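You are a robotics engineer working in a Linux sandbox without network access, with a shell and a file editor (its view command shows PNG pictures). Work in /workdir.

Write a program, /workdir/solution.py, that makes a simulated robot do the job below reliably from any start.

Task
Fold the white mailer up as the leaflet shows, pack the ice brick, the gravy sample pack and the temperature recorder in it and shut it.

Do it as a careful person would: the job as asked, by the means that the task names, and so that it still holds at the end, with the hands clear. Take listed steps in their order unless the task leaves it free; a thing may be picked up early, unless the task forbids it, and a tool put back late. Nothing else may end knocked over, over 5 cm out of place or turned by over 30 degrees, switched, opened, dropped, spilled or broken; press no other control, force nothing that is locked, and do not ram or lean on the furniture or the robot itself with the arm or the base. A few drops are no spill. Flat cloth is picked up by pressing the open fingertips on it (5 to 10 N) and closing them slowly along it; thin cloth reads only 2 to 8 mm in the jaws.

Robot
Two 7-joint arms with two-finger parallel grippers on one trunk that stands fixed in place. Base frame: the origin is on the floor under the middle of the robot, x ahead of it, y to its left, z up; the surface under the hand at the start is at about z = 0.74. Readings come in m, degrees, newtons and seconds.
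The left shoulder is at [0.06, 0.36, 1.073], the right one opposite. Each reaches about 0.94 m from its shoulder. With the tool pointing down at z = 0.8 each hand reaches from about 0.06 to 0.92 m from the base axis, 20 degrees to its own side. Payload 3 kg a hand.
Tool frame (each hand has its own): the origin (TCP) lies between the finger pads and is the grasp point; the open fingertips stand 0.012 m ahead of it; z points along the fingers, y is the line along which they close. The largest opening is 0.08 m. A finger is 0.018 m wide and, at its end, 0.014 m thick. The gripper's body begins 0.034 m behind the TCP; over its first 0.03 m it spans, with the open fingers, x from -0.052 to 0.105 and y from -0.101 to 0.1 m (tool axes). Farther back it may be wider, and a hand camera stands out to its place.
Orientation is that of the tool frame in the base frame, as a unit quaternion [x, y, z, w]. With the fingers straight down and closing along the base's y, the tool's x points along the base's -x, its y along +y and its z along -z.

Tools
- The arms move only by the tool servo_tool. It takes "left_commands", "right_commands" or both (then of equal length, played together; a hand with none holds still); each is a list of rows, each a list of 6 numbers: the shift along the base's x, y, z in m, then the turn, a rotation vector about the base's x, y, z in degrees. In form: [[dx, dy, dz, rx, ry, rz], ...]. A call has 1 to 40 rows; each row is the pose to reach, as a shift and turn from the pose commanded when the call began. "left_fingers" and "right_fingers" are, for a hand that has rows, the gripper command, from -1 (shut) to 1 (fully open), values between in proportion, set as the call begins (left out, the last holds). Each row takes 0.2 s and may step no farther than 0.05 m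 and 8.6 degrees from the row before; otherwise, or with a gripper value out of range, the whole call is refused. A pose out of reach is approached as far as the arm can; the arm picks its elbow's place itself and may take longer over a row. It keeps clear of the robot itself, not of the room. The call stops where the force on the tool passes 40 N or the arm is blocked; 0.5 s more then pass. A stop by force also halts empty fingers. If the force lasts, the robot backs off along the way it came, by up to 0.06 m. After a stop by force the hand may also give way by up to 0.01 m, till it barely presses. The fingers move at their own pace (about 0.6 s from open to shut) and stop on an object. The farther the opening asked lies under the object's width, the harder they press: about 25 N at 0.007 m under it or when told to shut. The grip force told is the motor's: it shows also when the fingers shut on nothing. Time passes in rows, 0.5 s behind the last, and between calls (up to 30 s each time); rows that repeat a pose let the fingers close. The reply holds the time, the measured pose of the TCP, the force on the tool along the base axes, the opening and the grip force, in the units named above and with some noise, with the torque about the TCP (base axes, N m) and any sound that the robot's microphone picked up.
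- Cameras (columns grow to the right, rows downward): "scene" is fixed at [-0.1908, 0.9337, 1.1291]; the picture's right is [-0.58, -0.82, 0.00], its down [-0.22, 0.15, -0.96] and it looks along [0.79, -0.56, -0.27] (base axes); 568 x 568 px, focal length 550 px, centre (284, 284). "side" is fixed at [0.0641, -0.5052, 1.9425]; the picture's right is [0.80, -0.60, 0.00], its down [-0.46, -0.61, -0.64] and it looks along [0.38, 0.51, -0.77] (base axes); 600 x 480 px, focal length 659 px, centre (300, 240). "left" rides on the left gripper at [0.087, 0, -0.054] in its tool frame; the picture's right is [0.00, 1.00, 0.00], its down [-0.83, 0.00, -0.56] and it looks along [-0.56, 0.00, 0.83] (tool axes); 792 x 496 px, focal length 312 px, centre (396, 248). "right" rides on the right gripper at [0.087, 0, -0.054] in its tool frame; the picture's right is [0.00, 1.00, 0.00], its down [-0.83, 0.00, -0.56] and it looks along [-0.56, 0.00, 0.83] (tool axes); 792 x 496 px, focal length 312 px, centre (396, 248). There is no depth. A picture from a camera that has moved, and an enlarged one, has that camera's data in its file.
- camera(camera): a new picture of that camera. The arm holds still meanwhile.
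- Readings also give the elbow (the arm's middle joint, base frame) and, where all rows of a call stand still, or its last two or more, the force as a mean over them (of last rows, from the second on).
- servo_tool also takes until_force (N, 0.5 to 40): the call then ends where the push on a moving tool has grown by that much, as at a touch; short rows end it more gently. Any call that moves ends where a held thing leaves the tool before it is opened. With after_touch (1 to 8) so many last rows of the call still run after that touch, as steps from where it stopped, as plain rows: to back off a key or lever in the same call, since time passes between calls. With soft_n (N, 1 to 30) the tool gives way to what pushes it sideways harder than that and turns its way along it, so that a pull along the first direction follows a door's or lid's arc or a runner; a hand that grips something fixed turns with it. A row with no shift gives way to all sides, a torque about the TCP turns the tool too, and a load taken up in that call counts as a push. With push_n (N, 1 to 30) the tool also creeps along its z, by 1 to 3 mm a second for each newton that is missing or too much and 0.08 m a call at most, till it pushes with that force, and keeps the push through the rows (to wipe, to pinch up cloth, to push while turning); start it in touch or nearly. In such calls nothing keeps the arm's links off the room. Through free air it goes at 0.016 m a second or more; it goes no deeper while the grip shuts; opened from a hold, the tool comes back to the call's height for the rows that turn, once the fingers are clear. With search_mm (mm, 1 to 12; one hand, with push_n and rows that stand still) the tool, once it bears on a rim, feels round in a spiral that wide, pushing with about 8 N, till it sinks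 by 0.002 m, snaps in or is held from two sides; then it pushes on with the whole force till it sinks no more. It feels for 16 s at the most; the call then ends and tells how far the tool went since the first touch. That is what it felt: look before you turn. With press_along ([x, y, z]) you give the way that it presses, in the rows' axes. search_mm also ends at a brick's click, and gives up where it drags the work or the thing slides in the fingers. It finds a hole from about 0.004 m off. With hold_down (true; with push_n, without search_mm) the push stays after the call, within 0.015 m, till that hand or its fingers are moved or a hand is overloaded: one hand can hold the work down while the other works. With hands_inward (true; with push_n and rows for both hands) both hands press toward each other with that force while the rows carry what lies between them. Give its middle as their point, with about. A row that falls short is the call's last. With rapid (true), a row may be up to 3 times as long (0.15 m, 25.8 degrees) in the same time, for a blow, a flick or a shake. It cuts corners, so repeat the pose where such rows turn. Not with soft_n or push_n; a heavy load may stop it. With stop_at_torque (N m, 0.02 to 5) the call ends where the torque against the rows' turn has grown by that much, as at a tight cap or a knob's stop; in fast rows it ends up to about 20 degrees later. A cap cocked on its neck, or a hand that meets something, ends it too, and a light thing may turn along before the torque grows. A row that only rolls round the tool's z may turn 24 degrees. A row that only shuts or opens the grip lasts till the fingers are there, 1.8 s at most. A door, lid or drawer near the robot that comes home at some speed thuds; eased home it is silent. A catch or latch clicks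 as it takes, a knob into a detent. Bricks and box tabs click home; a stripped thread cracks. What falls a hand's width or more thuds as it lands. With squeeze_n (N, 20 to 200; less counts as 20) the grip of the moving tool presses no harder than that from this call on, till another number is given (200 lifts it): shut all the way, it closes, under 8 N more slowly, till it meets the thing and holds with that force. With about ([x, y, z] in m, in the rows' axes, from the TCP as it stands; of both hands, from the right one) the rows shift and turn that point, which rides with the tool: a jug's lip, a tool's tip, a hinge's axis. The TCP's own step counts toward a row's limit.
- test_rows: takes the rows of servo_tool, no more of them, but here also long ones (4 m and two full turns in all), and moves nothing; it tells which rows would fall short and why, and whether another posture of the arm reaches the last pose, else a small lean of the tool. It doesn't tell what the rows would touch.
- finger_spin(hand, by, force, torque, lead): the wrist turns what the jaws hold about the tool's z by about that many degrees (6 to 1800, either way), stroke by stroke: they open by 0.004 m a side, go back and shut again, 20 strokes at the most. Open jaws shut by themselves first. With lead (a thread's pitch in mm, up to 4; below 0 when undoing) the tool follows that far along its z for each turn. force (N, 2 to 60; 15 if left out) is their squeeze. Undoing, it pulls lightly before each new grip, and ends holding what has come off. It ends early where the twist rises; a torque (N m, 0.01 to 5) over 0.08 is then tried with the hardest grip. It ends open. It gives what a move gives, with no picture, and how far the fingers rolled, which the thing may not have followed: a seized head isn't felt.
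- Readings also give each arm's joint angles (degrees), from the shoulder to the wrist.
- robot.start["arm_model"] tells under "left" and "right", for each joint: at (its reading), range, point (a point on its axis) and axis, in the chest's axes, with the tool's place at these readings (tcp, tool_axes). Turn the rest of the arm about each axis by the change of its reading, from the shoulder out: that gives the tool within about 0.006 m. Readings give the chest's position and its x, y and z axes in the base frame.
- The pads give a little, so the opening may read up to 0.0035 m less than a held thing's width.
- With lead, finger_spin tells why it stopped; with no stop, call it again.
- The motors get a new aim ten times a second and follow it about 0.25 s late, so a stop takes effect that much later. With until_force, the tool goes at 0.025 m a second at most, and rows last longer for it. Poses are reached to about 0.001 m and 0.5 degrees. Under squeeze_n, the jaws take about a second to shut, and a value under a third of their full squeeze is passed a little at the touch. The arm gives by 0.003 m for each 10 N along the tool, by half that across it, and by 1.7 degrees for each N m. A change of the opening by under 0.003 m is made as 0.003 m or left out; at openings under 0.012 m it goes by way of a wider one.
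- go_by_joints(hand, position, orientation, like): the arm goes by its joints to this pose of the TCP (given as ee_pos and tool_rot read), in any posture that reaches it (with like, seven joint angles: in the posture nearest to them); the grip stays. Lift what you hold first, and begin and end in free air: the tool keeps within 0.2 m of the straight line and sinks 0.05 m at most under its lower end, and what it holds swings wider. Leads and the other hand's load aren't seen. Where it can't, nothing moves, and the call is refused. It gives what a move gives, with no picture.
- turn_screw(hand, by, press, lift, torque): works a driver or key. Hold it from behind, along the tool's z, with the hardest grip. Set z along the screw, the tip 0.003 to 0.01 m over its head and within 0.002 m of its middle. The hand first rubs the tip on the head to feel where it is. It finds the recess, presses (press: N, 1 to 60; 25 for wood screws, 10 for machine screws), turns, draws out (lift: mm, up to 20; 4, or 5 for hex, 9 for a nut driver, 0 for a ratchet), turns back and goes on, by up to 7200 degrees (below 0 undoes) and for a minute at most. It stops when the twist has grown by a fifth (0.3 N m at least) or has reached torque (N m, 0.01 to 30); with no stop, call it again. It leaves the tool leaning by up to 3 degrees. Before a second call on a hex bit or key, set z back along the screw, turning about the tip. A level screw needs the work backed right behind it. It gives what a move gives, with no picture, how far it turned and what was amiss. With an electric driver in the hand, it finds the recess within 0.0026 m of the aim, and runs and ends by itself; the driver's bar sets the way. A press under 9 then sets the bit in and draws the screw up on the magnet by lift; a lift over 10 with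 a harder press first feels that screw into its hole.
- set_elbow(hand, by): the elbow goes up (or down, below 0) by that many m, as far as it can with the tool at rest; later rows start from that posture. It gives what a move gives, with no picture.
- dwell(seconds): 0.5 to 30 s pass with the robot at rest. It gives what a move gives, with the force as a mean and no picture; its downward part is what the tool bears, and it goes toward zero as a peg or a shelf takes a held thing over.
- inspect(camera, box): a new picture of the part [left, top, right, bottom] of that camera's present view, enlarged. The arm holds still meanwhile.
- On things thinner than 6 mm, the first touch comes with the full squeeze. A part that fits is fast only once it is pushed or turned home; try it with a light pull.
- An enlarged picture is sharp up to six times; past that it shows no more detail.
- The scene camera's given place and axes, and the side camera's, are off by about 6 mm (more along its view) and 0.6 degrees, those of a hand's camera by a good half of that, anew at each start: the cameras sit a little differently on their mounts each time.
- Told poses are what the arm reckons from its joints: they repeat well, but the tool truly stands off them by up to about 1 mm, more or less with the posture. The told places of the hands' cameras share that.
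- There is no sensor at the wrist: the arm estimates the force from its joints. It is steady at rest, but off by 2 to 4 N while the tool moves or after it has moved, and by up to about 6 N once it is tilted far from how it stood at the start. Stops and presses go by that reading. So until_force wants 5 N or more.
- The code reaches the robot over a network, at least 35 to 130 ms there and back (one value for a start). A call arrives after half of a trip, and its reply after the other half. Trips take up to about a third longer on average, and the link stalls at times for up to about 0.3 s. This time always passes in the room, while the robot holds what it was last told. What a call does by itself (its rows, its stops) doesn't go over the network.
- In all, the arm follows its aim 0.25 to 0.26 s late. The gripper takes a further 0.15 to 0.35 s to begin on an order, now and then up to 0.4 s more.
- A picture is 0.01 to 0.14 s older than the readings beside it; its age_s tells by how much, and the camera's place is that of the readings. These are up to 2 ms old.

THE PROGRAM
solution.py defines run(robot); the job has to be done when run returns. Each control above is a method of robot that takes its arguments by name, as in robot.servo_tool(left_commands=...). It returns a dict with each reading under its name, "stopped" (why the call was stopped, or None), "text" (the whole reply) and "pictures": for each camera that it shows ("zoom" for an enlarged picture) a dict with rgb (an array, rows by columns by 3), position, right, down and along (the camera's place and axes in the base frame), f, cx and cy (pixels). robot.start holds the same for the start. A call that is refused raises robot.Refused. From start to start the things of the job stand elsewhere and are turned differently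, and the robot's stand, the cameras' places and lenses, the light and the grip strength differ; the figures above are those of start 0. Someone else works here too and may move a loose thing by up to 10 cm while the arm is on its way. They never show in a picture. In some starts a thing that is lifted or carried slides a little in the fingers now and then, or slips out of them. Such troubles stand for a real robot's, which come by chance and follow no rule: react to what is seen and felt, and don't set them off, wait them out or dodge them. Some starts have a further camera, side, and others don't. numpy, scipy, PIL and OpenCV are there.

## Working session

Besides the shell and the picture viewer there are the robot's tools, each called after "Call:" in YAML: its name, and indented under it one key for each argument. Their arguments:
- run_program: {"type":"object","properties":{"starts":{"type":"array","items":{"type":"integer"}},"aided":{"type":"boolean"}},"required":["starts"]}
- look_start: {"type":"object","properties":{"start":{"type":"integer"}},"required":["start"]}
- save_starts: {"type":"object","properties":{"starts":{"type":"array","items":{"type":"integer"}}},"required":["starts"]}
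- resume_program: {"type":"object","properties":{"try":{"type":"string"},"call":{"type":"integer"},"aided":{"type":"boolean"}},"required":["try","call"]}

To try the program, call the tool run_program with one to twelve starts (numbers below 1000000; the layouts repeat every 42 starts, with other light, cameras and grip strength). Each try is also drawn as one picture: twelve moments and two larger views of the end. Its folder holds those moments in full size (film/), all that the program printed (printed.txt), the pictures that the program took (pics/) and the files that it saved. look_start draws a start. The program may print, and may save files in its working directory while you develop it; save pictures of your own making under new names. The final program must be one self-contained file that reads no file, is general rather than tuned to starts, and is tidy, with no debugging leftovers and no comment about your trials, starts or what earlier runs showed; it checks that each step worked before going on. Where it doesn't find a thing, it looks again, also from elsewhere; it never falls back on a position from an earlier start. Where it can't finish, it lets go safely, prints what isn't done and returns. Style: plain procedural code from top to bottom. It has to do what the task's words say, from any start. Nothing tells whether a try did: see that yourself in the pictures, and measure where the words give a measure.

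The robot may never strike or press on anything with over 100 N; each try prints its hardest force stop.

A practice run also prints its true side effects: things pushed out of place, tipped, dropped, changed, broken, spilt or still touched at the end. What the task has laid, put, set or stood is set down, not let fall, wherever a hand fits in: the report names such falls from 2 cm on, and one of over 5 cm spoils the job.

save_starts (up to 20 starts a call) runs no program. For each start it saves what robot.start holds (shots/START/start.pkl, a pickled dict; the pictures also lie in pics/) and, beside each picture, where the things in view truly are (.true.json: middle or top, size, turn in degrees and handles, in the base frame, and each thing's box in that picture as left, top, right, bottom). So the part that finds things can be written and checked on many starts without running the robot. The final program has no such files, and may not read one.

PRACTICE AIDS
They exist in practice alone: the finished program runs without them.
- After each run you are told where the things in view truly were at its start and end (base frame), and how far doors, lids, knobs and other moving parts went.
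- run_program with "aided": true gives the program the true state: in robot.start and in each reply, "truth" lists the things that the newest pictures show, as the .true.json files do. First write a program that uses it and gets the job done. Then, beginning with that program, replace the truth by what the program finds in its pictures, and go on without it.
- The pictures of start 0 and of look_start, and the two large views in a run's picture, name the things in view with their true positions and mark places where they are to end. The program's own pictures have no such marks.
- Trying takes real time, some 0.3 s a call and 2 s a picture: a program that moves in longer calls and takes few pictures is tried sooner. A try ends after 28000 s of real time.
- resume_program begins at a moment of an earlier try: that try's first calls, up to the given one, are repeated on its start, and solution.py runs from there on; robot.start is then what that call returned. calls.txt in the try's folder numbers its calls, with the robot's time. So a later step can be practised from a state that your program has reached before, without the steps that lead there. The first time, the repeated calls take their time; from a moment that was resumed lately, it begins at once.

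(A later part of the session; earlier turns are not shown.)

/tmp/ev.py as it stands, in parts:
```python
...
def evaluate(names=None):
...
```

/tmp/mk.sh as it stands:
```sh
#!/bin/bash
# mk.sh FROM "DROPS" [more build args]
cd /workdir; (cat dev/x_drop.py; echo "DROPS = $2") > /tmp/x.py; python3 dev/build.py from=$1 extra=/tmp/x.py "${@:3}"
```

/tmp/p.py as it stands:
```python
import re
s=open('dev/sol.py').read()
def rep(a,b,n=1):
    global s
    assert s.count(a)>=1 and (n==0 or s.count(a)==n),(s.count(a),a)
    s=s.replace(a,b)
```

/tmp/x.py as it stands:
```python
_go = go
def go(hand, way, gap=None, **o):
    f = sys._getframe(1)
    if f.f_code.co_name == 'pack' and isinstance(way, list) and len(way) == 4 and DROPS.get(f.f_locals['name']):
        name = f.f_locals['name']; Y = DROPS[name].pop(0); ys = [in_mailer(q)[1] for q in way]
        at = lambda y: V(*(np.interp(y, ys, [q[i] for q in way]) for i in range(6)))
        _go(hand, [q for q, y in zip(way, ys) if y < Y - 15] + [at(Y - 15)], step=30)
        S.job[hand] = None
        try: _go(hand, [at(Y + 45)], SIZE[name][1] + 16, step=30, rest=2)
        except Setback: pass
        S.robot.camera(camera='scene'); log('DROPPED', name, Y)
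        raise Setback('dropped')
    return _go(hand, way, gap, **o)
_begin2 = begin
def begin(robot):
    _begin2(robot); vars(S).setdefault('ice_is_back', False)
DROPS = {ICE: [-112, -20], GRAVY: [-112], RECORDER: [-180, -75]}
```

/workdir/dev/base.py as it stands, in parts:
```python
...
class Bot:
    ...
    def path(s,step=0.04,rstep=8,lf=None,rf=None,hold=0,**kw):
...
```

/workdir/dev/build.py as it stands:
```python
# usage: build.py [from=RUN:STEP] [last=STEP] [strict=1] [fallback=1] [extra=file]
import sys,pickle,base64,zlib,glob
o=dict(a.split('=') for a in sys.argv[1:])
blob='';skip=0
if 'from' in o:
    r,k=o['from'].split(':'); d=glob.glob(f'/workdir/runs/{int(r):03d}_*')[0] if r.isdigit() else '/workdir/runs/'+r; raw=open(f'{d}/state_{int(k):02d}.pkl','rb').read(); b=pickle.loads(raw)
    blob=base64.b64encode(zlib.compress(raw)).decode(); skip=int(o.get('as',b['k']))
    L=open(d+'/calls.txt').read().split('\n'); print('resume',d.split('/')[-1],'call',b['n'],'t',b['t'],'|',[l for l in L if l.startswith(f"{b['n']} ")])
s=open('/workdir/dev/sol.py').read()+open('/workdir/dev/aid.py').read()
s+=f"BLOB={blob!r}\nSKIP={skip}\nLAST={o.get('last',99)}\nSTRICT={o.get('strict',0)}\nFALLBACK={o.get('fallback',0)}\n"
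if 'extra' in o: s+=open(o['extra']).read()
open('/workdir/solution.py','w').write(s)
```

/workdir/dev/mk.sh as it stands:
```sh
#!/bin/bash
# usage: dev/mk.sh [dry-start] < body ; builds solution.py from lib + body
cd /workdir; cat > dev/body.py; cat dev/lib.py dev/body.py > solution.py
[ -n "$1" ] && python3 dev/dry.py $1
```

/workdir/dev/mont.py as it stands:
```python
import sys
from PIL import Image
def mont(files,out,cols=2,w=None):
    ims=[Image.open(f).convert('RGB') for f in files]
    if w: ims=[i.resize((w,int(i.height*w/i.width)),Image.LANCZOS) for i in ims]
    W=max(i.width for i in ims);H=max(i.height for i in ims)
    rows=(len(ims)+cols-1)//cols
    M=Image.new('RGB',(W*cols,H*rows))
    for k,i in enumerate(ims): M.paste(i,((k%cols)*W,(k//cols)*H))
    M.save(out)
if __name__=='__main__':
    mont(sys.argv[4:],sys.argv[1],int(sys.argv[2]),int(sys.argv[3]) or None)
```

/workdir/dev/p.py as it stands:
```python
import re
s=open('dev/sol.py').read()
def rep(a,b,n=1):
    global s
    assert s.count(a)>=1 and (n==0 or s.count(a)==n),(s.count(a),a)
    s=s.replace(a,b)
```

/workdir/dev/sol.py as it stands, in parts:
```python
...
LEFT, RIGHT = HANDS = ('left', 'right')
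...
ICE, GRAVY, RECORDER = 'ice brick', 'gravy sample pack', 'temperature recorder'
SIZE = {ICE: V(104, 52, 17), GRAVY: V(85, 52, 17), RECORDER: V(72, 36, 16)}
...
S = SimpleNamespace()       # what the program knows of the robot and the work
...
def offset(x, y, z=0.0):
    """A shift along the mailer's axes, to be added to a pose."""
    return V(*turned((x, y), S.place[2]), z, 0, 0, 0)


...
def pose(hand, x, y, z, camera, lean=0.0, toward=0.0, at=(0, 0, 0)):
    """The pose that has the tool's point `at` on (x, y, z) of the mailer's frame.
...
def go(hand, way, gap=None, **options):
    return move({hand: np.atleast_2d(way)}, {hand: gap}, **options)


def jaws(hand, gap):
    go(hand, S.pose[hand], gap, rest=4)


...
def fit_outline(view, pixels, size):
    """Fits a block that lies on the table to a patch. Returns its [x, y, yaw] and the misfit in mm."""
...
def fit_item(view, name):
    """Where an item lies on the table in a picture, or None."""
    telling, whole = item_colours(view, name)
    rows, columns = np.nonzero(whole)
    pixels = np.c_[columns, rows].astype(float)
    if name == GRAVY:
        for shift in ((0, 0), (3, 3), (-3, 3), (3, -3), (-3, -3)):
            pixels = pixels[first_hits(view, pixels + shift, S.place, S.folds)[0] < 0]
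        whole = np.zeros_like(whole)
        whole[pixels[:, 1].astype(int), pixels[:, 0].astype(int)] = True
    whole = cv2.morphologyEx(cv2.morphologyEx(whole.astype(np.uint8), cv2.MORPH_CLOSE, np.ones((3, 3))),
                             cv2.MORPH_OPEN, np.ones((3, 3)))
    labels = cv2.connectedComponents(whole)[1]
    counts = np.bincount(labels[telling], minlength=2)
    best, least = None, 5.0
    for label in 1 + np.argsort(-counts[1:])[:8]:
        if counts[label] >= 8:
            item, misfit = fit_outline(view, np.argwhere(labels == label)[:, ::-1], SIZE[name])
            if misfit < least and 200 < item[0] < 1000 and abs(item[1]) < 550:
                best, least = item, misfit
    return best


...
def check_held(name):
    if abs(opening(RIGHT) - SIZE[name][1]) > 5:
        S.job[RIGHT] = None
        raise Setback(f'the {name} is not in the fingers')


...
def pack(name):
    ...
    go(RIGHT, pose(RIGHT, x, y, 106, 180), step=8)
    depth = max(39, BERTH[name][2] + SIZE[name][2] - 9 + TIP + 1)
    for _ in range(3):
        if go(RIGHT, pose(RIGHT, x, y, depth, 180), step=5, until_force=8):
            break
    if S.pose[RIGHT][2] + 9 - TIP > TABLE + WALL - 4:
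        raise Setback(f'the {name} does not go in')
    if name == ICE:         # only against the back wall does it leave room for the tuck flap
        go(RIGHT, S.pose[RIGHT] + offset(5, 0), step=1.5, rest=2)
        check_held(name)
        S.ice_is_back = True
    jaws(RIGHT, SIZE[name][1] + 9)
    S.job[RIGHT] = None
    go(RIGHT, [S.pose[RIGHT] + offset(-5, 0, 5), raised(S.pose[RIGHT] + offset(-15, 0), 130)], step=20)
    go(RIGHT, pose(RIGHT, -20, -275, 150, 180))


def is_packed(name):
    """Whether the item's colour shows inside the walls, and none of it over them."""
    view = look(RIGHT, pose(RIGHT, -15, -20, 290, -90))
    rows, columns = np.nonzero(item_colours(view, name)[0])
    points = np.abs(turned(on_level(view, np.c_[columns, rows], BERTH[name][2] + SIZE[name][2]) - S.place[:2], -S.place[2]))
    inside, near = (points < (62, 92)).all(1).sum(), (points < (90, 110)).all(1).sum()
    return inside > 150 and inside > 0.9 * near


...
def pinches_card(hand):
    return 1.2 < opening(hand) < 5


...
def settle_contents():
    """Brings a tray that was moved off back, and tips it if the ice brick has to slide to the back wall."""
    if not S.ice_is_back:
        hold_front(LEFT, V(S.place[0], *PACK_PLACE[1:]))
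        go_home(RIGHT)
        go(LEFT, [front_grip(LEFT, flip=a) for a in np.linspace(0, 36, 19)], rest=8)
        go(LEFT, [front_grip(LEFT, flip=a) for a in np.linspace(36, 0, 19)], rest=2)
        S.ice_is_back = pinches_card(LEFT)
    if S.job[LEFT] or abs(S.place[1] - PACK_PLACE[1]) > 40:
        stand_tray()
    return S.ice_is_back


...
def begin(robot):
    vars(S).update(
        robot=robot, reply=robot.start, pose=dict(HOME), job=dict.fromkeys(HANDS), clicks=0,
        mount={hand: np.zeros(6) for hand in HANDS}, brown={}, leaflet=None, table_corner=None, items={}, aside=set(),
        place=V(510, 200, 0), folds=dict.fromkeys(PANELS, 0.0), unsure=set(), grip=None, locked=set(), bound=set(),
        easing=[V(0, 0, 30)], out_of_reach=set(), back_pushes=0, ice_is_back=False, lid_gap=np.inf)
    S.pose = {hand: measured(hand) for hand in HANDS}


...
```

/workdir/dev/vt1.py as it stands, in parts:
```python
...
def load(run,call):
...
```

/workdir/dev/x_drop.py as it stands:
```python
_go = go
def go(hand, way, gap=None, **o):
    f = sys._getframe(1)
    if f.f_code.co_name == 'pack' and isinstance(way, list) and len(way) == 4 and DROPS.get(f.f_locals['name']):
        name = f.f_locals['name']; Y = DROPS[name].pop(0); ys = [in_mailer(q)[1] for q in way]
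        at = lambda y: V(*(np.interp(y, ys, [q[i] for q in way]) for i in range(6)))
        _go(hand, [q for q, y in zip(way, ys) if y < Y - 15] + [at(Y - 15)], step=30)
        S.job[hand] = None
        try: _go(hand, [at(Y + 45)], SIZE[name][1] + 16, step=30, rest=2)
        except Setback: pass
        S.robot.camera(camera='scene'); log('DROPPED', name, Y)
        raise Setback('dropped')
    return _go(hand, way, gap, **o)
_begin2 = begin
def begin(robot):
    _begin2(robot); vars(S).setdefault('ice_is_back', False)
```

```bash
cd /workdir && grep -E '^(==|P |I |DROP|CHECK|V )' runs/086_start45/log.txt | cut -c1-170 | head -32; ls runs/086_start45/pics | grep png | tr '\n' ' '; L=$(ls runs/086_start45/pics/*_right.png | tail -12 | head -4); python3 dev/mont.py /tmp/m.png 2 780 $L
```

```text
== 12 pack ('ice brick',) after call 302 t=0.0
I ice brick [ 418.4 -265.1   35.1] err[-0.6 -0.1  0.1]
DROPPED ice brick -112
V r ok a0.91/150 2s at[545.5 87.7 0.4] moved[-0. 4.9 -0.3] err[0.5 1.7 0.4] tilt0
P ice brick False i[  11.4 -182.8    8.    11.6  180. ] g[ 132.3 -358.5    8.    29.6    0. ] t[   0.5 -337.7    8.    -0.4    0. ]
CHECK is_packed FAILED
I ice brick [556.4 -94.4  12.4] err[-1.6  0.6  0.4]
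V l ok a0.84/208 3s at[545.7 85.7 0.4] moved[0.2 -2. -0. ] err[0.7 -0.3 0.4] tilt0
V r ok a0.93/153 2s at[544.9 199.9 -0.1] moved[-0.1 2.2 -0.1] err[-0.1 2.9 -0.1] tilt1 back=90/89
V r ok a0.93/221 3s at[545.6 199.1 0.1] moved[0.7 -0.8 0.1] err[0.6 1.1 0.1] tilt0 front=88
I ice brick [557.3 -94.4  12.4] err[-0.7  0.6  0.4]
DROPPED ice brick -20
V r ok a0.94/150 2s at[545.4 199.8 0. ] moved[-0.2 0.7 -0.1] err[0.4 1.8 0. ] tilt0
P ice brick True i[ -0.4   9.2  11.   -0.  180. ] g[ 134.5 -469.8    8.    30.     0. ] t[   2.6 -449.8    8.    -0.     0. ]
CHECK is_packed True
== 13 pack ('gravy sample pack',) after call 369 t=870.0
I gravy sample pack [ 681.4 -268.7   29.4] err[ 1.4  1.3 -0.6]
DROPPED gravy sample pack -112
V r ok a0.90/151 2s at[545.1 199.5 -0. ] moved[-0.3 -0.3 -0. ] err[0.1 1.5 -0. ] tilt0
P gravy sample pack False i[ -0.1   9.5  11.    0.  180. ] g[  -9.1 -155.5    8.     3.   180. ] t[   3.  -449.5    8.     0.     0. ]
CHECK is_packed FAILED
I gravy sample pack None true[ 536.   44. -177.] boxNone
I gravy sample pack None true[ 536.   44. -177.] boxNone
I gravy sample pack None true[ 536.   44. -177.] boxNone
I gravy sample pack None true[ 536.   44. -177.] boxNone
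V l ok a0.97/209 1s at[545. 198.1 0. ] moved[-0.1 -1.4 0. ] err[-0. 0.1 0. ] tilt0
V r ok a0.86/154 2s at[544.6 251.5 -0.2] moved[-0.4 1.5 -0.2] err[0.6 1.5 -0.2] tilt0 back=90/90
V r ok a0.89/222 2s at[544.4 251.7 0.1] moved[-0.1 0.2 0.3] err[0.4 1.7 0.1] tilt0 front=88
I gravy sample pack None true[ 536.   44. -177.] boxNone
I gravy sample pack None true[ 536.   44. -177.] boxNone
I gravy sample pack None true[ 536.   44. -177.] boxNone
I gravy sample pack None true[ 536.   44. -177.] boxNone
350_right.png 352_right.png 361_scene.png 371_right.png 373_right.png 378_left.png 390_right.png 399_right.png 401_right.png 410_scene.png 420_right.png 422_right.png 430_scene.png 440_right.png 442_right.png 444_right.png 446_right.png 448_right.png 455_left.png 466_right.png 475_right.png 477_right.png 479_right.png 482_right.png 484_right.png 494_right.png 496_right.png 498_right.png 500_right.png 502_right.png 508_left.png 518_right.png 527_right.png 529_right.png 531_right.png 533_right.png 535_right.png 546_right.png 548_right.png 550_right.png 552_right.png 554_right.png 560_left.png 570_right.png 579_right.png 581_right.png 583_right.png 585_right.png 587_right.png 597_right.png 600_right.png 602_right.png 604_right.png 606_right.png 613_left.png 622_right.png 631_right.png 634_right.png 636_right.png 638_right.png 640_right.png 650_right.png 
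```

View /tmp/m.png

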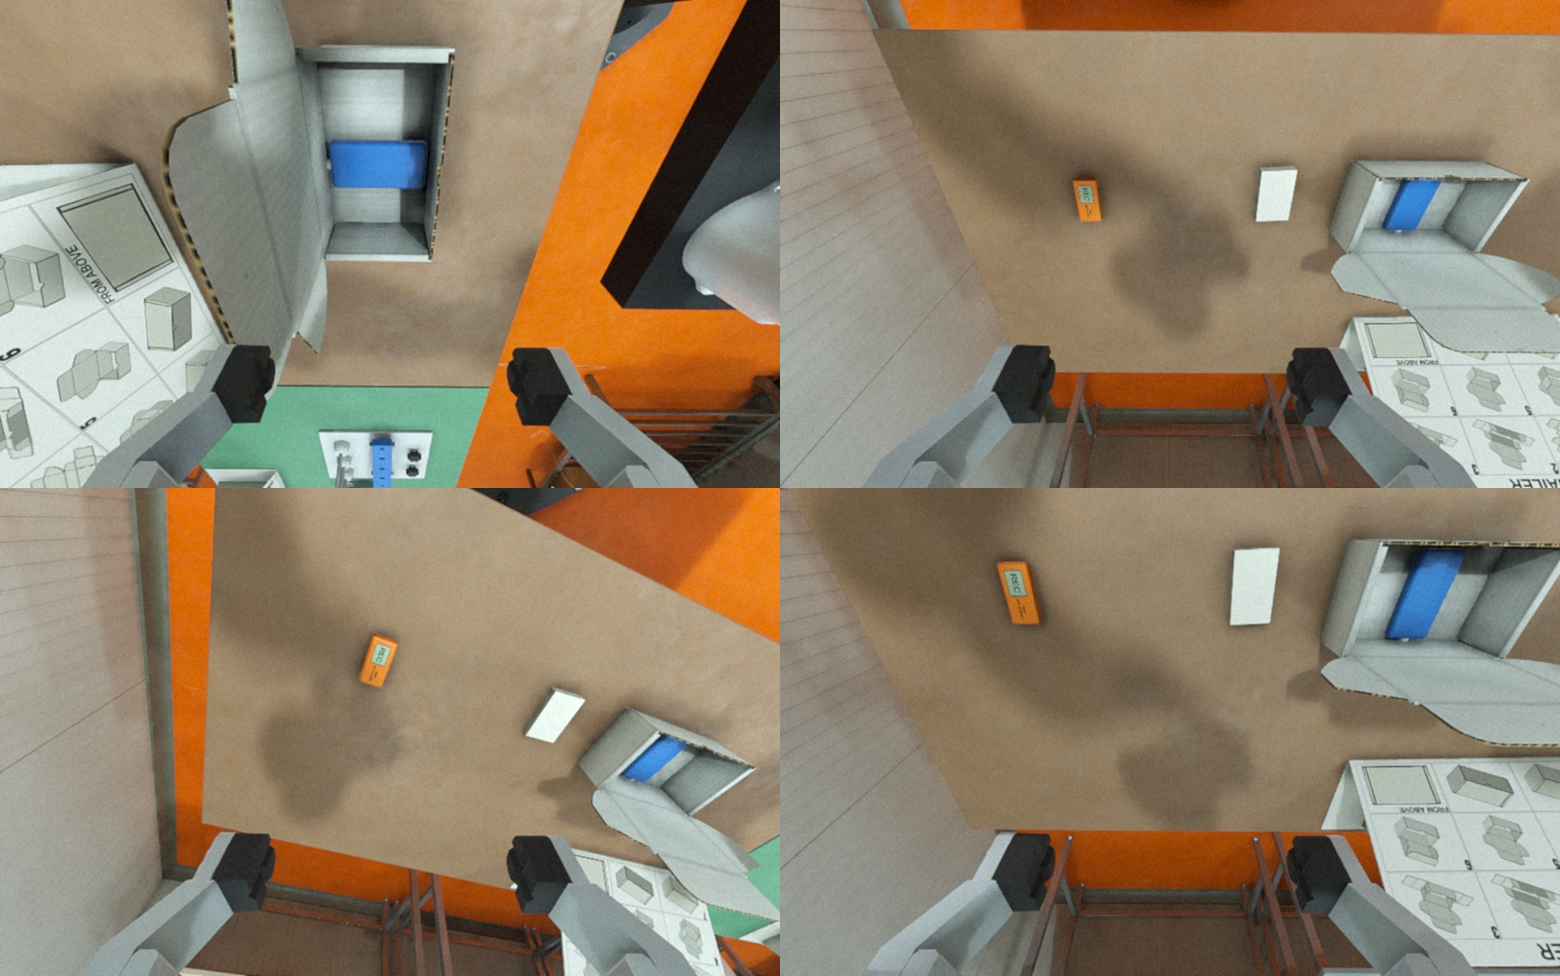

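```bash
cd /workdir && python3 - <<'E'
exec(open('/workdir/dev/p.py').read())
rep('''    labels = cv2.connectedComponents(whole)[1]
    counts = np.bincount(labels[telling], minlength=2)
    best, least = None, 5.0
    for label in 1 + np.argsort(-counts[1:])[:8]:
        if counts[label] >= 8:
            item, misfit = fit_outline(view, np.argwhere(labels == label)[:, ::-1], SIZE[name])
            if misfit < least and 200 < item[0] < 1000 and abs(item[1]) < 550:
                best, least = item, misfit
''','''    labels = cv2.connectedComponents(whole)[1]
    best, least = None, 5.0
    for label in 1 + np.flatnonzero(np.bincount(labels.ravel())[1:] > 150):
        told = telling[labels == label].sum() >= 8
        if told or name == GRAVY:       # label down, the gravy pack is plain white and known by its shape alone
            item, misfit = fit_outline(view, np.argwhere(labels == label)[:, ::-1], SIZE[name])
            misfit += 0 if told else 2.5
            if misfit < least and 200 < item[0] < 1000 and abs(item[1]) < 550:
                best, least = item, misfit
''')
rep('''        go(RIGHT, S.pose[RIGHT] + offset(5, 0), step=1.5, rest=2)
        check_held(name)
        S.ice_is_back = True
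    jaws(RIGHT, SIZE[name][1] + 9)
    S.job[RIGHT] = None
''','''        go(RIGHT, S.pose[RIGHT] + offset(5, 0), step=1.5, rest=2)
    check_held(name)
    jaws(RIGHT, SIZE[name][1] + 9)
    S.job[RIGHT] = None
    S.berthed.add(name)
''')
rep('''    return inside > 150 and inside > 0.9 * near
''','''    return inside > 0.9 * near if near > 150 else name == GRAVY and name in S.berthed
''')
rep('''    """Whether the item's colour shows inside the walls, and none of it over them."""''',
'''    """Whether the item's colour shows inside the walls, and none of it over them. The gravy pack may lie label down."""''')
rep('''    if not S.ice_is_back:
''','''    if ICE not in S.berthed:
''')
rep('''        S.ice_is_back = pinches_card(LEFT)
''','''        if pinches_card(LEFT):
            S.berthed.add(ICE)
''')
rep("    return S.ice_is_back\n","    return ICE in S.berthed\n")
rep("ice_is_back=False","berthed=set()")
open('/workdir/dev/sol.py','w').write(s)
E
sed -i "s/setdefault('ice_is_back', False)/setdefault('berthed', set())/" dev/x_drop.py
cat > /tmp/a.py <<'E'
exec(open('/tmp/ev.py').read())
t=time.time(); evaluate(); print(time.time()-t)
for f in sorted(glob.glob('/workdir/runs/086_start45/views/*item_g.pkl'))[1:10]:
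    r=load('086_start45',int(os.path.basename(f)[:4])); v=r[0] if isinstance(r,tuple) else r; print(sol.fit_item(v,GRAVY),end=' ')
E
OMP_NUM_THREADS=1 python3 /tmp/a.py | cut -c1-300;  /tmp/mk.sh 085_start45:12 "{ICE: [-45], GRAVY: [-112], RECORDER: [-120, -75]}"
```

```text
('gra', False) 71 misfit,dL,dW,da med [0.6 0.5 0.4 0.3] max [1.4 3.5 1.5 0.9]
('gra', True) 39 misfit,dL,dW,da med [1.1 1.2 0.6 0.5] max [2.3 3.4 2.6 1.6]
('ice', False) 65 misfit,dL,dW,da med [1.5 2.1 0.4 0.3] max [2.2 4.3 1.6 0.8]
('ice', True) 49 misfit,dL,dW,da med [2.  1.8 0.7 0.4] max [3.3 3.3 2.1 1.1]
('tem', False) 62 misfit,dL,dW,da med [1.  0.6 0.4 0.3] max [1.4 2.3 1.4 0.8]
('tem', True) 43 misfit,dL,dW,da med [1.2 0.5 0.4 0.9] max [2.3 1.7 1.3 1.7]
false gra [ 6.7  7.9  9.1 10.1]
false ice []
false tem [ 7.7  8.7  9.8 10.2]
miss 0 []
112.11256313323975
[536.7  45.1   2.6] [537.7  49.1   5.6] [536.4  45.5   3.4] [537.6  46.    2.7] [537.   45.3   2.6] [537.3  47.8   5.5] [536.6  45.3   3.1] [537.6  45.6   3.7] [537.1  45.6   2.8] 
resume 085_start45 call 302 t 745.0 | ['302 745.1 s camera']
```

Call:
resume_program:
  try: "085_start45"
  call: 302
  aided: true

```text
start 45: the program ran to its end; ended at 1486 s after 312 calls; force stops 0; side effects: ice brick was dropped, not set down; trip recorder was dropped, not set down; ice brick was let fall 9 cm into its place; temperature recorder was let fall 7 cm into its place; picture: runs/087_start45/film.png
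truly, at the start (base frame, m): white mailer middle [0.541, 0.143, 0.741], turned -26.0 degrees; ice brick middle [0.419, -0.265, 0.748], turned 35.0 degrees; white mailer inside top [0.543, 0.146, 0.743], turned -26.0 degrees; gravy sample pack middle [0.68, -0.27, 0.748], turned -150.0 degrees; temperature recorder middle [0.562, -0.197, 0.748], turned 64.0 degrees; white mailer right back ear middle [0.691, 0.173, 0.741], turned to 0.0 degrees (shut 90.0, open 0.0); white mailer right outer wall middle [0.661, 0.085, 0.741], turned to -0.0 degrees (shut 90.0, open 0.0); white mailer right wall top middle [0.695, 0.069, 0.741], turned to 0.0 degrees (shut 90.0, open 0.0); white mailer right inner wall middle [0.729, 0.052, 0.741], turned to 0.0 degrees (shut 90.0, open 0.0); white mailer back wall middle [0.582, 0.227, 0.741], turned to -0.0 degrees (shut 90.0, open 0.0); white mailer right lid wing middle [0.723, 0.261, 0.741], turned to 0.0 degrees (shut 90.0, open 0.0); white mailer right front ear middle [0.61, 0.007, 0.741], turned to -0.0 degrees (shut 90.0, open 0.0); white mailer lid middle [0.622, 0.31, 0.741], turned to -0.0 degrees (shut 90.0, open 0.0); white mailer front wall middle [0.501, 0.059, 0.741], turned to 0.0 degrees (shut 90.0, open 0.0); white mailer left back ear middle [0.472, 0.279, 0.741], turned to 0.0 degrees (shut 90.0, open 0.0); white mailer tuck flap middle [0.66, 0.389, 0.741], turned to -0.0 degrees (shut 90.0, open 0.0)
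truly, at the end (base frame, m): white mailer middle [0.548, 0.081, 0.741], turned -90.0 degrees; ice brick middle [0.551, 0.06, 0.751], turned -1.0 degrees; white mailer inside top [0.552, 0.081, 0.743], turned -90.0 degrees; gravy sample pack middle [0.562, 0.062, 0.768], turned 179.0 degrees; temperature recorder middle [0.569, 0.015, 0.751], turned -1.0 degrees; white mailer left wall top middle [0.548, 0.176, 0.811], turned to 88.0 degrees (shut 90.0, open 0.0); white mailer left outer wall middle [0.548, 0.18, 0.776], turned to 89.6 degrees (shut 90.0, open 0.0); white mailer left inner wall middle [0.548, 0.173, 0.777], turned to 91.4 degrees (shut 90.0, open 0.0); white mailer left lid wing middle [0.55, 0.166, 0.783], turned to 94.3 degrees (shut 90.0, open 0.0); white mailer lid middle [0.549, 0.081, 0.808], turned to 91.5 degrees (shut 90.0, open 0.0); white mailer front wall middle [0.489, 0.081, 0.776], turned to 89.4 degrees (shut 90.0, open 0.0); white mailer tuck flap middle [0.492, 0.081, 0.775], turned to 88.1 degrees (shut 90.0, open 0.0)
truly, parts that move: white mailer right back ear turns from 90 (shut) to 0 (open) degrees: 0 at the start, 0 to 89.6 on the way, 89.5 at the end; white mailer right outer wall turns from 90 (shut) to 0 (open) degrees: -0 at the start, -0 to 89.8 on the way, 89.6 at the end; white mailer right wall top turns from 90 (shut) to 0 (open) degrees: 0 at the start, 0 to 89.2 on the way, 88.6 at the end; white mailer right inner wall turns from 90 (shut) to 0 (open) degrees: 0 at the start, 0 to 91.3 on the way, 90.8 at the end; white mailer back wall turns from 90 (shut) to 0 (open) degrees: -0 at the start, -0 to 91.1 on the way, 90.8 at the end; white mailer right lid wing turns from 90 (shut) to 0 (open) degrees: 0 at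 the start, -4.1 to 157.6 on the way, 127.3 at the end; white mailer right front ear turns from 90 (shut) to 0 (open) degrees: -0 at the start, -0 to 89.6 on the way, 89.5 at the end; white mailer lid turns from 90 (shut) to 0 (open) degrees: -0 at the start, -0.8 to 91.5 on the way, 91.5 at the end
Setback: dropped
Setback: dropped
Setback: dropped
Setback: the fingers met something over the temperature recorder
Setback: dropped
The mailer is folded, packed and shut.
```

```bash
cd /workdir; grep -E '^(==|P |I |DROP|CHECK|WITH)' runs/087_start45/log.txt | cut -c1-170 | head -50
```

```text
== 12 pack ('ice brick',) after call 302 t=0.0
I ice brick [ 418.1 -265.1   35.1] err[-0.9 -0.1  0.1]
DROPPED ice brick -45
WITHDRAW Setback('dropped')
P ice brick True i[  1.  -33.2  11.    0.3   0. ] g[ 130.1 -354.8    8.    29.3    0. ] t[  -1.7 -333.2    8.    -0.7    0. ]
CHECK is_packed True
== 13 pack ('gravy sample pack',) after call 322 t=779.4
I gravy sample pack [ 681.1 -268.7   29.6] err[ 1.1  1.3 -0.4]
DROPPED gravy sample pack -112
WITHDRAW Setback('dropped')
P gravy sample pack False i[  1.3 -33.6  11.    0.4   0. ] g[  -2.  -168.6    8.    -0.6  180. ] t[  -0.7 -333.6    8.    -0.6    0. ]
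CHECK is_packed FAILED
I gravy sample pack [546.3 -84.1  -0.3] err[ 1.3  0.9 -0.3]
I gravy sample pack [545.7 -84.9   0.1] err[0.7 0.1 0.1]
P gravy sample pack True i[  1.8 -34.2  11.   -0.1   0. ] g[  2.8 -29.2  28.   -0.1 180. ] t[   3.2 -446.2    8.    -0.1    0. ]
CHECK is_packed True
== 14 pack ('temperature recorder',) after call 385 t=903.5
I temperature recorder [ 548.3 -249.9    0.8] err[0.3 0.1 0.8]
DROPPED temperature recorder -120
WITHDRAW Setback('dropped')
P temperature recorder False i[  1.7 -34.1  11.   -0.1   0. ] g[  2.7 -29.1  28.   -0.1 180. ] t[  -6.5 -121.1    8.    -0.1    0. ]
CHECK is_packed FAILED
I temperature recorder [537.6  75.1  -0.5] err[-0.4  0.1 -0.5]
I temperature recorder [538.2  74.7  -0.3] err[ 0.2 -0.3 -0.3]
WITHDRAW Setback('the fingers met something over the temperature recorder')
P temperature recorder False i[  1.  -33.9  11.   -0.1   0. ] g[  3.  -29.9  28.   -0.1 180. ] t[ -94.3 -142.7    8.    -3.1    0. ]
CHECK is_packed FAILED
I temperature recorder None true[451. 110.  -3.] boxNone
I temperature recorder [451.5 110.4 177.4] err[0.5 0.4 0.4]
I temperature recorder [451.6 110.  176.6] err[ 0.6  0.  -0.4]
DROPPED temperature recorder -75
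WITHDRAW Setback('dropped')
P temperature recorder True i[  1.2 -33.9  11.   -0.    0. ] g[  3.2 -28.9  28.   -0.  180. ] t[  1.2 -74.9  31.   -0.   50. ]
CHECK is_packed True
== 15 settle_contents () after call 493 t=1110.8
== 16 fold_tuck () after call 520 t=1168.2
CHECK tuck_is_folded True
== 17 fold_wing ('right',) after call 541 t=1225.5
CHECK wing_is_folded True
== 18 fold_wing ('left',) after call 551 t=1267.8
CHECK wing_is_folded True
== 19 shut_lid () after call 573 t=1342.7
CHECK lid_is_shut FAILED
CHECK lid_is_shut True
WITHDRAW None
```

```bash
cd /workdir && sed -n '/== 19/,$p' runs/087_start45/log.txt | grep -v ' camer \|go_by\|go_home' | sed -E 's/ j\[[^]]*\]//g; s/ moved\[[^]]*\]//' | cut -c1-150 | sed -n '8,40p'; sed -n '/== 15/,/== 16/p' runs/087_start45/log.txt | grep -E 'settle|^V' | sed -E 's/ j\[[^]]*\]//g' | cut -c1-130
```

```text
 #581 1375s servo shut_lid:1497 l13 m[93.9 77.3 52.3] F[1.2 -2.8 2. ] g0.0/21
 #582 1376s servo shut_lid:1498 l4 m[78.1 77.4 52.8] F[0.2 -1.7 2.9] g0.0/21
 #583 1379s servo shut_lid:1505 r11 m[49.4 0.1 256.5] F[1. 0.5 1.5] g42.2/0
 #584 1382s servo shut_lid:1506 r12 m[39.5 -0.2 182.9] F[0.2 0.6 4.9] g42.2/0
 #585 1387s servo shut_lid:1507 r22 m[-37.7 0.2 108. ] F[-2.6 0.3 3.1] g42.2/2
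 #586 1389s servo shut_lid:1509 r7 m[-37. -0.3 114.4] F[-1.1 0.6 2. ] g41.0/0
 #587 1391s servo shut_lid:1513 r9 m[-42.1 -0.3 94.4] F[-1.6 -4. 22.4] g40.7/0
 #588 1393s servo shut_lid:1514 r6 m[-40.9 0.2 93.9] F[-4.1 -7.3 32.4] g40.7/0
 #589 1409s dwell shut_lid:1515 g0.0 g41.0
 #590 1411s servo shut_lid:1517 r9 m[-42.6 -0.6 139.5] F[1.9 0.6 -1.4] g41.4/0
 #591 1413s servo shut_lid:1518 l8 m[98.1 197.6 92.7] F[1.7 -3. 1.8] g0.0/22
 #593 1422s servo look:673<lid_is_shut:1533 r11 m[10. -175.4 299.5] F[2.3 -0.1 1. ] g80.2/0
V r ok a0.98/175 2s at[548. 83.1 0.3] err[-0. 2.1 0.3] tilt0 lid=85/89 Lw?=91/94 Rw?=91/122
CHECK lid_is_shut FAILED
 #595 1425s servo look:673<shut_lid:1480 r3 m[9.4 -175.2 299.2] F[1.5 -0.4 1.1] g80.2/0
V r ok a0.97/177 2s at[547.7 83.5 0.4] err[-0.3 2.5 0.4] tilt0 back=90/91 lid=85/89 Lw?=91/94 Rw?=91/122
 #597 1433s servo shut_lid:1496 l27 m[0.1 261.7 190.1] F[1.7 -2.6 1.7] g0.0/21
 #598 1436s servo shut_lid:1497 l13 m[93.8 77.8 52.1] F[2.6 -4.7 1.9] g0.0/21
 #599 1438s servo shut_lid:1498 l4 m[77.9 77.3 53. ] F[2.9 -2.8 4.3] g0.0/21
 #600 1442s servo shut_lid:1512 r14 m[-34.9 -0.2 117.3] F[1.4 -0.5 0.6] g42.2/0
 #601 1444s servo shut_lid:1513 r9 m[-43.1 -0.2 85. ] F[1.3 0.9 0.1] g42.2/0
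 #602 1446s servo shut_lid:1514 r6 m[-43. -0. 80.9] F[-0.2 -0.8 4.7] g41.8/0
 #603 1461s dwell shut_lid:1515 g0.0 g41.8
 #604 1464s servo shut_lid:1517 r9 m[-42.8 -0.2 138.5] F[1. 0.7 1.2] g42.2/0
 #605 1466s servo shut_lid:1518 l8 m[97.1 197.1 93.2] F[1.2 -4.3 2.9] g0.0/21
 #607 1475s servo look:673<lid_is_shut:1533 r11 m[9.2 -175.7 299.8] F[1.5 -0.7 -0.1] g80.2/0
V r ok a0.97/182 2s at[548.3 83.4 0.2] err[0.3 2.4 0.2] tilt0 lid=87/92 Lw?=91/94 Rw?=91/127
CHECK lid_is_shut True
WITHDRAW None
 #609 1479s servo withdraw:432<withdraw:1698 l5 m[-77.7 336.8 300.1] F[0. -1.2 1.8] g0.0/22
 #610 1480s servo withdraw:435<withdraw:1698 l1 m[-77.7 336.8 300.1] F[0. -1.2 1.9] g0.0/22
 #611 1482s servo withdraw:432<withdraw:1698 r5 m[9.1 -175.1 299.7] F[1.5 -0.3 0.2] g80.2/0
 #612 1482s servo withdraw:435<withdraw:1698 r1 m[9.1 -175.1 299.7] F[1.4 -0.5 0.1] g80.2/0
== 15 settle_contents () after call 493 t=1110.8
V l ok a0.97/209 1s at[544.6 250.6 0. ] moved[-0.2 -2.3 -0. ] err[0.6 -0.4 0. ] tilt0
V r ok a0.94/154 1s at[544.5 81.4 0.1] moved[-0.3 1.4 0.1] err[0.5 1.4 0.1] tilt0 back=90/90 Lw?=8/6
 #509 1143s servo go_home:373<settle_contents:1400 r11 m[-75.4 -501.6 300.3] F[1.9 -0.8 0.2] g80.2/0
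 #511 1150s servo settle_contents:1401 l27 m[-3.7 69.1 119.7] F[-0.8 -0.5 3.2] g2.7/27
 #512 1155s servo settle_contents:1402 l21 m[-60.3 68.1 60. ] F[-0.1 -0.2 -0.4] g2.7/27
V r ok a0.93/221 2s at[545.9 81.6 -0. ] moved[1.4 0.2 -0.1] err[0.9 1.6 -0. ] tilt0 front=88/89
```

```bash
cd /workdir && cp dev/sol.py dev/sol_088.py && python3 dev/build.py; tail -5 solution.py
```

```text
BLOB=''
SKIP=0
LAST=99
STRICT=0
FALLBACK=0
```

Call:
run_program:
  starts: [20,21,22,23,24,25,26,27,28,29,30,31]

```text
start 20: the program ran to its end; ended at 1221 s after 476 calls; force stops 1, the hardest at 40 N; side effects: none; picture: runs/088_start20/film.png
truly, at the start (base frame, m): white mailer middle [0.518, 0.237, 0.741], turned -125.0 degrees; ice brick middle [0.403, -0.186, 0.748], turned 59.0 degrees; white mailer inside top [0.521, 0.234, 0.743], turned -125.0 degrees; gravy sample pack middle [0.542, -0.13, 0.748], turned -101.0 degrees; temperature recorder middle [0.614, -0.199, 0.748], turned -89.0 degrees; white mailer front wall middle [0.442, 0.29, 0.741], turned to 0.0 degrees (shut 90.0, open 0.0); white mailer back wall middle [0.595, 0.183, 0.741], turned to -0.0 degrees (shut 90.0, open 0.0); white mailer right outer wall middle [0.442, 0.127, 0.741], turned to -0.0 degrees (shut 90.0, open 0.0); white mailer left outer wall middle [0.594, 0.346, 0.741], turned to -0.0 degrees (shut 90.0, open 0.0); white mailer right front ear middle [0.373, 0.19, 0.741], turned to -0.0 degrees (shut 90.0, open 0.0); white mailer left front ear middle [0.512, 0.389, 0.741], turned to -0.0 degrees (shut 90.0, open 0.0); white mailer right back ear middle [0.525, 0.084, 0.741], turned to 0.0 degrees (shut 90.0, open 0.0); white mailer left back ear middle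 [0.663, 0.284, 0.741], turned to 0.0 degrees (shut 90.0, open 0.0); white mailer right wall top middle [0.421, 0.096, 0.741], turned to 0.0 degrees (shut 90.0, open 0.0); white mailer left wall top middle [0.616, 0.377, 0.741], turned to 0.0 degrees (shut 90.0, open 0.0); white mailer lid middle [0.671, 0.131, 0.741], turned to -0.0 degrees (shut 90.0, open 0.0)
truly, at the end (base frame, m): white mailer middle [0.555, 0.085, 0.741], turned -91.0 degrees; ice brick middle [0.558, 0.112, 0.751], turned 1.0 degrees; white mailer inside top [0.559, 0.085, 0.743], turned -91.0 degrees; gravy sample pack middle [0.558, 0.057, 0.751], turned 179.0 degrees; temperature recorder middle [0.56, 0.084, 0.768], turned 179.0 degrees; white mailer left wall top middle [0.556, 0.18, 0.811], turned to 88.8 degrees (shut 90.0, open 0.0); white mailer left front ear middle [0.523, 0.18, 0.775], turned to 89.5 degrees (shut 90.0, open 0.0); white mailer left outer wall middle [0.556, 0.183, 0.776], turned to 89.6 degrees (shut 90.0, open 0.0); white mailer left lid wing middle [0.557, 0.171, 0.782], turned to 92.5 degrees (shut 90.0, open 0.0); white mailer left inner wall middle [0.556, 0.176, 0.777], turned to 90.6 degrees (shut 90.0, open 0.0); white mailer left back ear middle [0.588, 0.179, 0.774], turned to 89.5 degrees (shut 90.0, open 0.0); white mailer lid middle [0.555, 0.085, 0.808], turned to 91.4 degrees (shut 90.0, open 0.0); white mailer front wall middle [0.496, 0.085, 0.776], turned to 89.4 degrees (shut 90.0, open 0.0); white mailer tuck flap middle [0.499, 0.085, 0.775], turned to 88.2 degrees (shut 90.0, open 0.0)
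truly, parts that move: white mailer front wall turns from 90 (shut) to 0 (open) degrees: 0 at the start, 0 to 107.6 on the way, 89.4 at the end; white mailer back wall turns from 90 (shut) to 0 (open) degrees: -0 at the start, -0 to 155.9 on the way, 90.9 at the end; white mailer right outer wall turns from 90 (shut) to 0 (open) degrees: -0 at the start, -4 to 90.4 on the way, 89.6 at the end; white mailer left outer wall turns from 90 (shut) to 0 (open) degrees: -0 at the start, -0.8 to 90.4 on the way, 89.6 at the end; white mailer right front ear turns from 90 (shut) to 0 (open) degrees: -0 at the start, -0 to 144.9 on the way, 89.5 at the end; white mailer left front ear turns from 90 (shut) to 0 (open) degrees: -0 at the start, -0 to 146 on the way, 89.5 at the end; white mailer right back ear turns from 90 (shut) to 0 (open) degrees: 0 at the start, -57.7 to 135.4 on the way, 89.5 at the end; white mailer left back ear turns from 90 (shut) to 0 (open) degrees: 0 at the start, -57.7 to 134.1 on the way, 89.5 at the end
Setback: the gravy sample pack is not in the fingers
The mailer is folded, packed and shut.

start 21: the program ran to its end; ended at 1174 s after 439 calls; force stops 0; side effects: none; picture: runs/088_start21/film.png
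truly, at the start (base frame, m): white mailer middle [0.606, 0.255, 0.741], turned -21.0 degrees; ice brick middle [0.488, -0.186, 0.748], turned 129.0 degrees; white mailer inside top [0.608, 0.259, 0.743], turned -21.0 degrees; gravy sample pack middle [0.716, -0.161, 0.748], turned 120.0 degrees; temperature recorder middle [0.575, 0.041, 0.748], turned 62.0 degrees; white mailer back wall middle [0.641, 0.342, 0.741], turned to -0.0 degrees (shut 90.0, open 0.0); white mailer left back ear middle [0.527, 0.385, 0.741], turned to 0.0 degrees (shut 90.0, open 0.0); white mailer left outer wall middle [0.483, 0.304, 0.741], turned to -0.0 degrees (shut 90.0, open 0.0); white mailer front wall middle [0.572, 0.168, 0.741], turned to 0.0 degrees (shut 90.0, open 0.0); white mailer left wall top middle [0.447, 0.317, 0.741], turned to -0.0 degrees (shut 90.0, open 0.0); white mailer lid middle [0.674, 0.428, 0.741], turned to -0.0 degrees (shut 90.0, open 0.0); white mailer left lid wing middle [0.569, 0.469, 0.741], turned to 0.0 degrees (shut 90.0, open 0.0); white mailer left front ear middle [0.46, 0.214, 0.741], turned to -0.0 degrees (shut 90.0, open 0.0); white mailer right back ear middle [0.753, 0.297, 0.741], turned to 0.0 degrees (shut 90.0, open 0.0); white mailer right outer wall middle [0.73, 0.207, 0.741], turned to -0.0 degrees (shut 90.0, open 0.0); white mailer left inner wall middle [0.413, 0.331, 0.741], turned to -0.0 degrees (shut 90.0, open 0.0)
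truly, at the end (base frame, m): white mailer middle [0.55, 0.08, 0.741], turned -89.0 degrees; ice brick middle [0.552, 0.109, 0.751], turned -179.0 degrees; white mailer inside top [0.554, 0.08, 0.743], turned -89.0 degrees; gravy sample pack middle [0.553, 0.053, 0.751], turned 0.0 degrees; temperature recorder middle [0.553, 0.08, 0.768], turned 1.0 degrees; white mailer left wall top middle [0.549, 0.176, 0.811], turned to 89.3 degrees (shut 90.0, open 0.0); white mailer left front ear middle [0.516, 0.175, 0.775], turned to 89.5 degrees (shut 90.0, open 0.0); white mailer left outer wall middle [0.549, 0.179, 0.776], turned to 89.6 degrees (shut 90.0, open 0.0); white mailer left lid wing middle [0.551, 0.166, 0.782], turned to 92.3 degrees (shut 90.0, open 0.0); white mailer left inner wall middle [0.549, 0.172, 0.777], turned to 90.1 degrees (shut 90.0, open 0.0); white mailer left back ear middle [0.581, 0.176, 0.774], turned to 89.5 degrees (shut 90.0, open 0.0); white mailer lid middle [0.551, 0.08, 0.808], turned to 91.5 degrees (shut 90.0, open 0.0); white mailer front wall middle [0.491, 0.08, 0.776], turned to 89.4 degrees (shut 90.0, open 0.0); white mailer tuck flap middle [0.494, 0.08, 0.775], turned to 88.2 degrees (shut 90.0, open 0.0)
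truly, parts that move: white mailer back wall turns from 90 (shut) to 0 (open) degrees: -0 at the start, -0 to 154.8 on the way, 90.8 at the end; white mailer left back ear turns from 90 (shut) to 0 (open) degrees: 0 at the start, -54.2 to 137.9 on the way, 89.5 at the end; white mailer left outer wall turns from 90 (shut) to 0 (open) degrees: -0 at the start, -0.7 to 90.4 on the way, 89.6 at the end; white mailer front wall turns from 90 (shut) to 0 (open) degrees: 0 at the start, 0 to 107.1 on the way, 89.4 at the end; white mailer left wall top turns from 90 (shut) to 0 (open) degrees: -0 at the start, -0.4 to 99.7 on the way, 89.3 at the end; white mailer lid turns from 90 (shut) to 0 (open) degrees: -0 at the start, -1.1 to 91.5 on the way, 91.5 at the end; white mailer left lid wing turns from 90 (shut) to 0 (open) degrees: 0 at the start, 0 to 155.4 on the way, 92.3 at the end; white mailer left front ear turns from 90 (shut) to 0 (open) degrees: -0 at the start, -0 to 146.4 on the way, 89.5 at the end
The mailer is folded, packed and shut.

start 22: the program ran to its end; ended at 1274 s after 483 calls; force stops 0; side effects: none; picture: runs/088_start22/film.png
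truly, at the start (base frame, m): white mailer middle [0.444, 0.19, 0.741], turned -123.0 degrees; ice brick middle [0.504, -0.32, 0.748], turned 0.0 degrees; white mailer inside top [0.447, 0.187, 0.743], turned -123.0 degrees; gravy sample pack middle [0.341, -0.143, 0.748], turned 160.0 degrees; temperature recorder middle [0.498, -0.167, 0.748], turned 106.0 degrees; white mailer left back ear middle [0.587, 0.241, 0.741], turned to 0.0 degrees (shut 90.0, open 0.0); leaflet middle [0.805, 0.357, 0.873], turned -85.0 degrees; white mailer left wall top middle [0.537, 0.333, 0.741], turned to 0.0 degrees (shut 90.0, open 0.0); white mailer left inner wall middle [0.557, 0.364, 0.741], turned to 0.0 degrees (shut 90.0, open 0.0); white mailer left outer wall middle [0.516, 0.301, 0.741], turned to -0.0 degrees (shut 90.0, open 0.0); white mailer left lid wing middle [0.661, 0.183, 0.741], turned to 0.0 degrees (shut 90.0, open 0.0); white mailer back wall middle [0.522, 0.139, 0.741], turned to -0.0 degrees (shut 90.0, open 0.0); white mailer left front ear middle [0.433, 0.342, 0.741], turned to -0.0 degrees (shut 90.0, open 0.0); white mailer lid middle [0.599, 0.089, 0.741], turned to -0.0 degrees (shut 90.0, open 0.0); white mailer front wall middle [0.366, 0.241, 0.741], turned to 0.0 degrees (shut 90.0, open 0.0); white mailer tuck flap middle [0.673, 0.04, 0.741], turned to -0.0 degrees (shut 90.0, open 0.0)
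truly, at the end (base frame, m): white mailer middle [0.481, 0.082, 0.741], turned -91.0 degrees; ice brick middle [0.484, 0.109, 0.751], turned 1.0 degrees; white mailer inside top [0.485, 0.082, 0.743], turned -91.0 degrees; gravy sample pack middle [0.484, 0.054, 0.751], turned 180.0 degrees; temperature recorder middle [0.485, 0.079, 0.768], turned 0.0 degrees; white mailer left wall top middle [0.483, 0.177, 0.811], turned to 87.8 degrees (shut 90.0, open 0.0); white mailer left outer wall middle [0.483, 0.181, 0.776], turned to 89.6 degrees (shut 90.0, open 0.0); white mailer left front ear middle [0.45, 0.178, 0.775], turned to 89.5 degrees (shut 90.0, open 0.0); white mailer left lid wing middle [0.484, 0.168, 0.783], turned to 92.9 degrees (shut 90.0, open 0.0); white mailer left inner wall middle [0.483, 0.173, 0.777], turned to 91.6 degrees (shut 90.0, open 0.0); white mailer left back ear middle [0.515, 0.177, 0.774], turned to 89.5 degrees (shut 90.0, open 0.0); white mailer lid middle [0.482, 0.082, 0.808], turned to 91.4 degrees (shut 90.0, open 0.0); leaflet middle [0.823, 0.35, 0.873], turned -82.0 degrees; white mailer front wall middle [0.422, 0.083, 0.776], turned to 89.4 degrees (shut 90.0, open 0.0); white mailer tuck flap middle [0.425, 0.083, 0.775], turned to 88.3 degrees (shut 90.0, open 0.0); white mailer back wall middle [0.54, 0.081, 0.776], turned to 90.9 degrees (shut 90.0, open 0.0)
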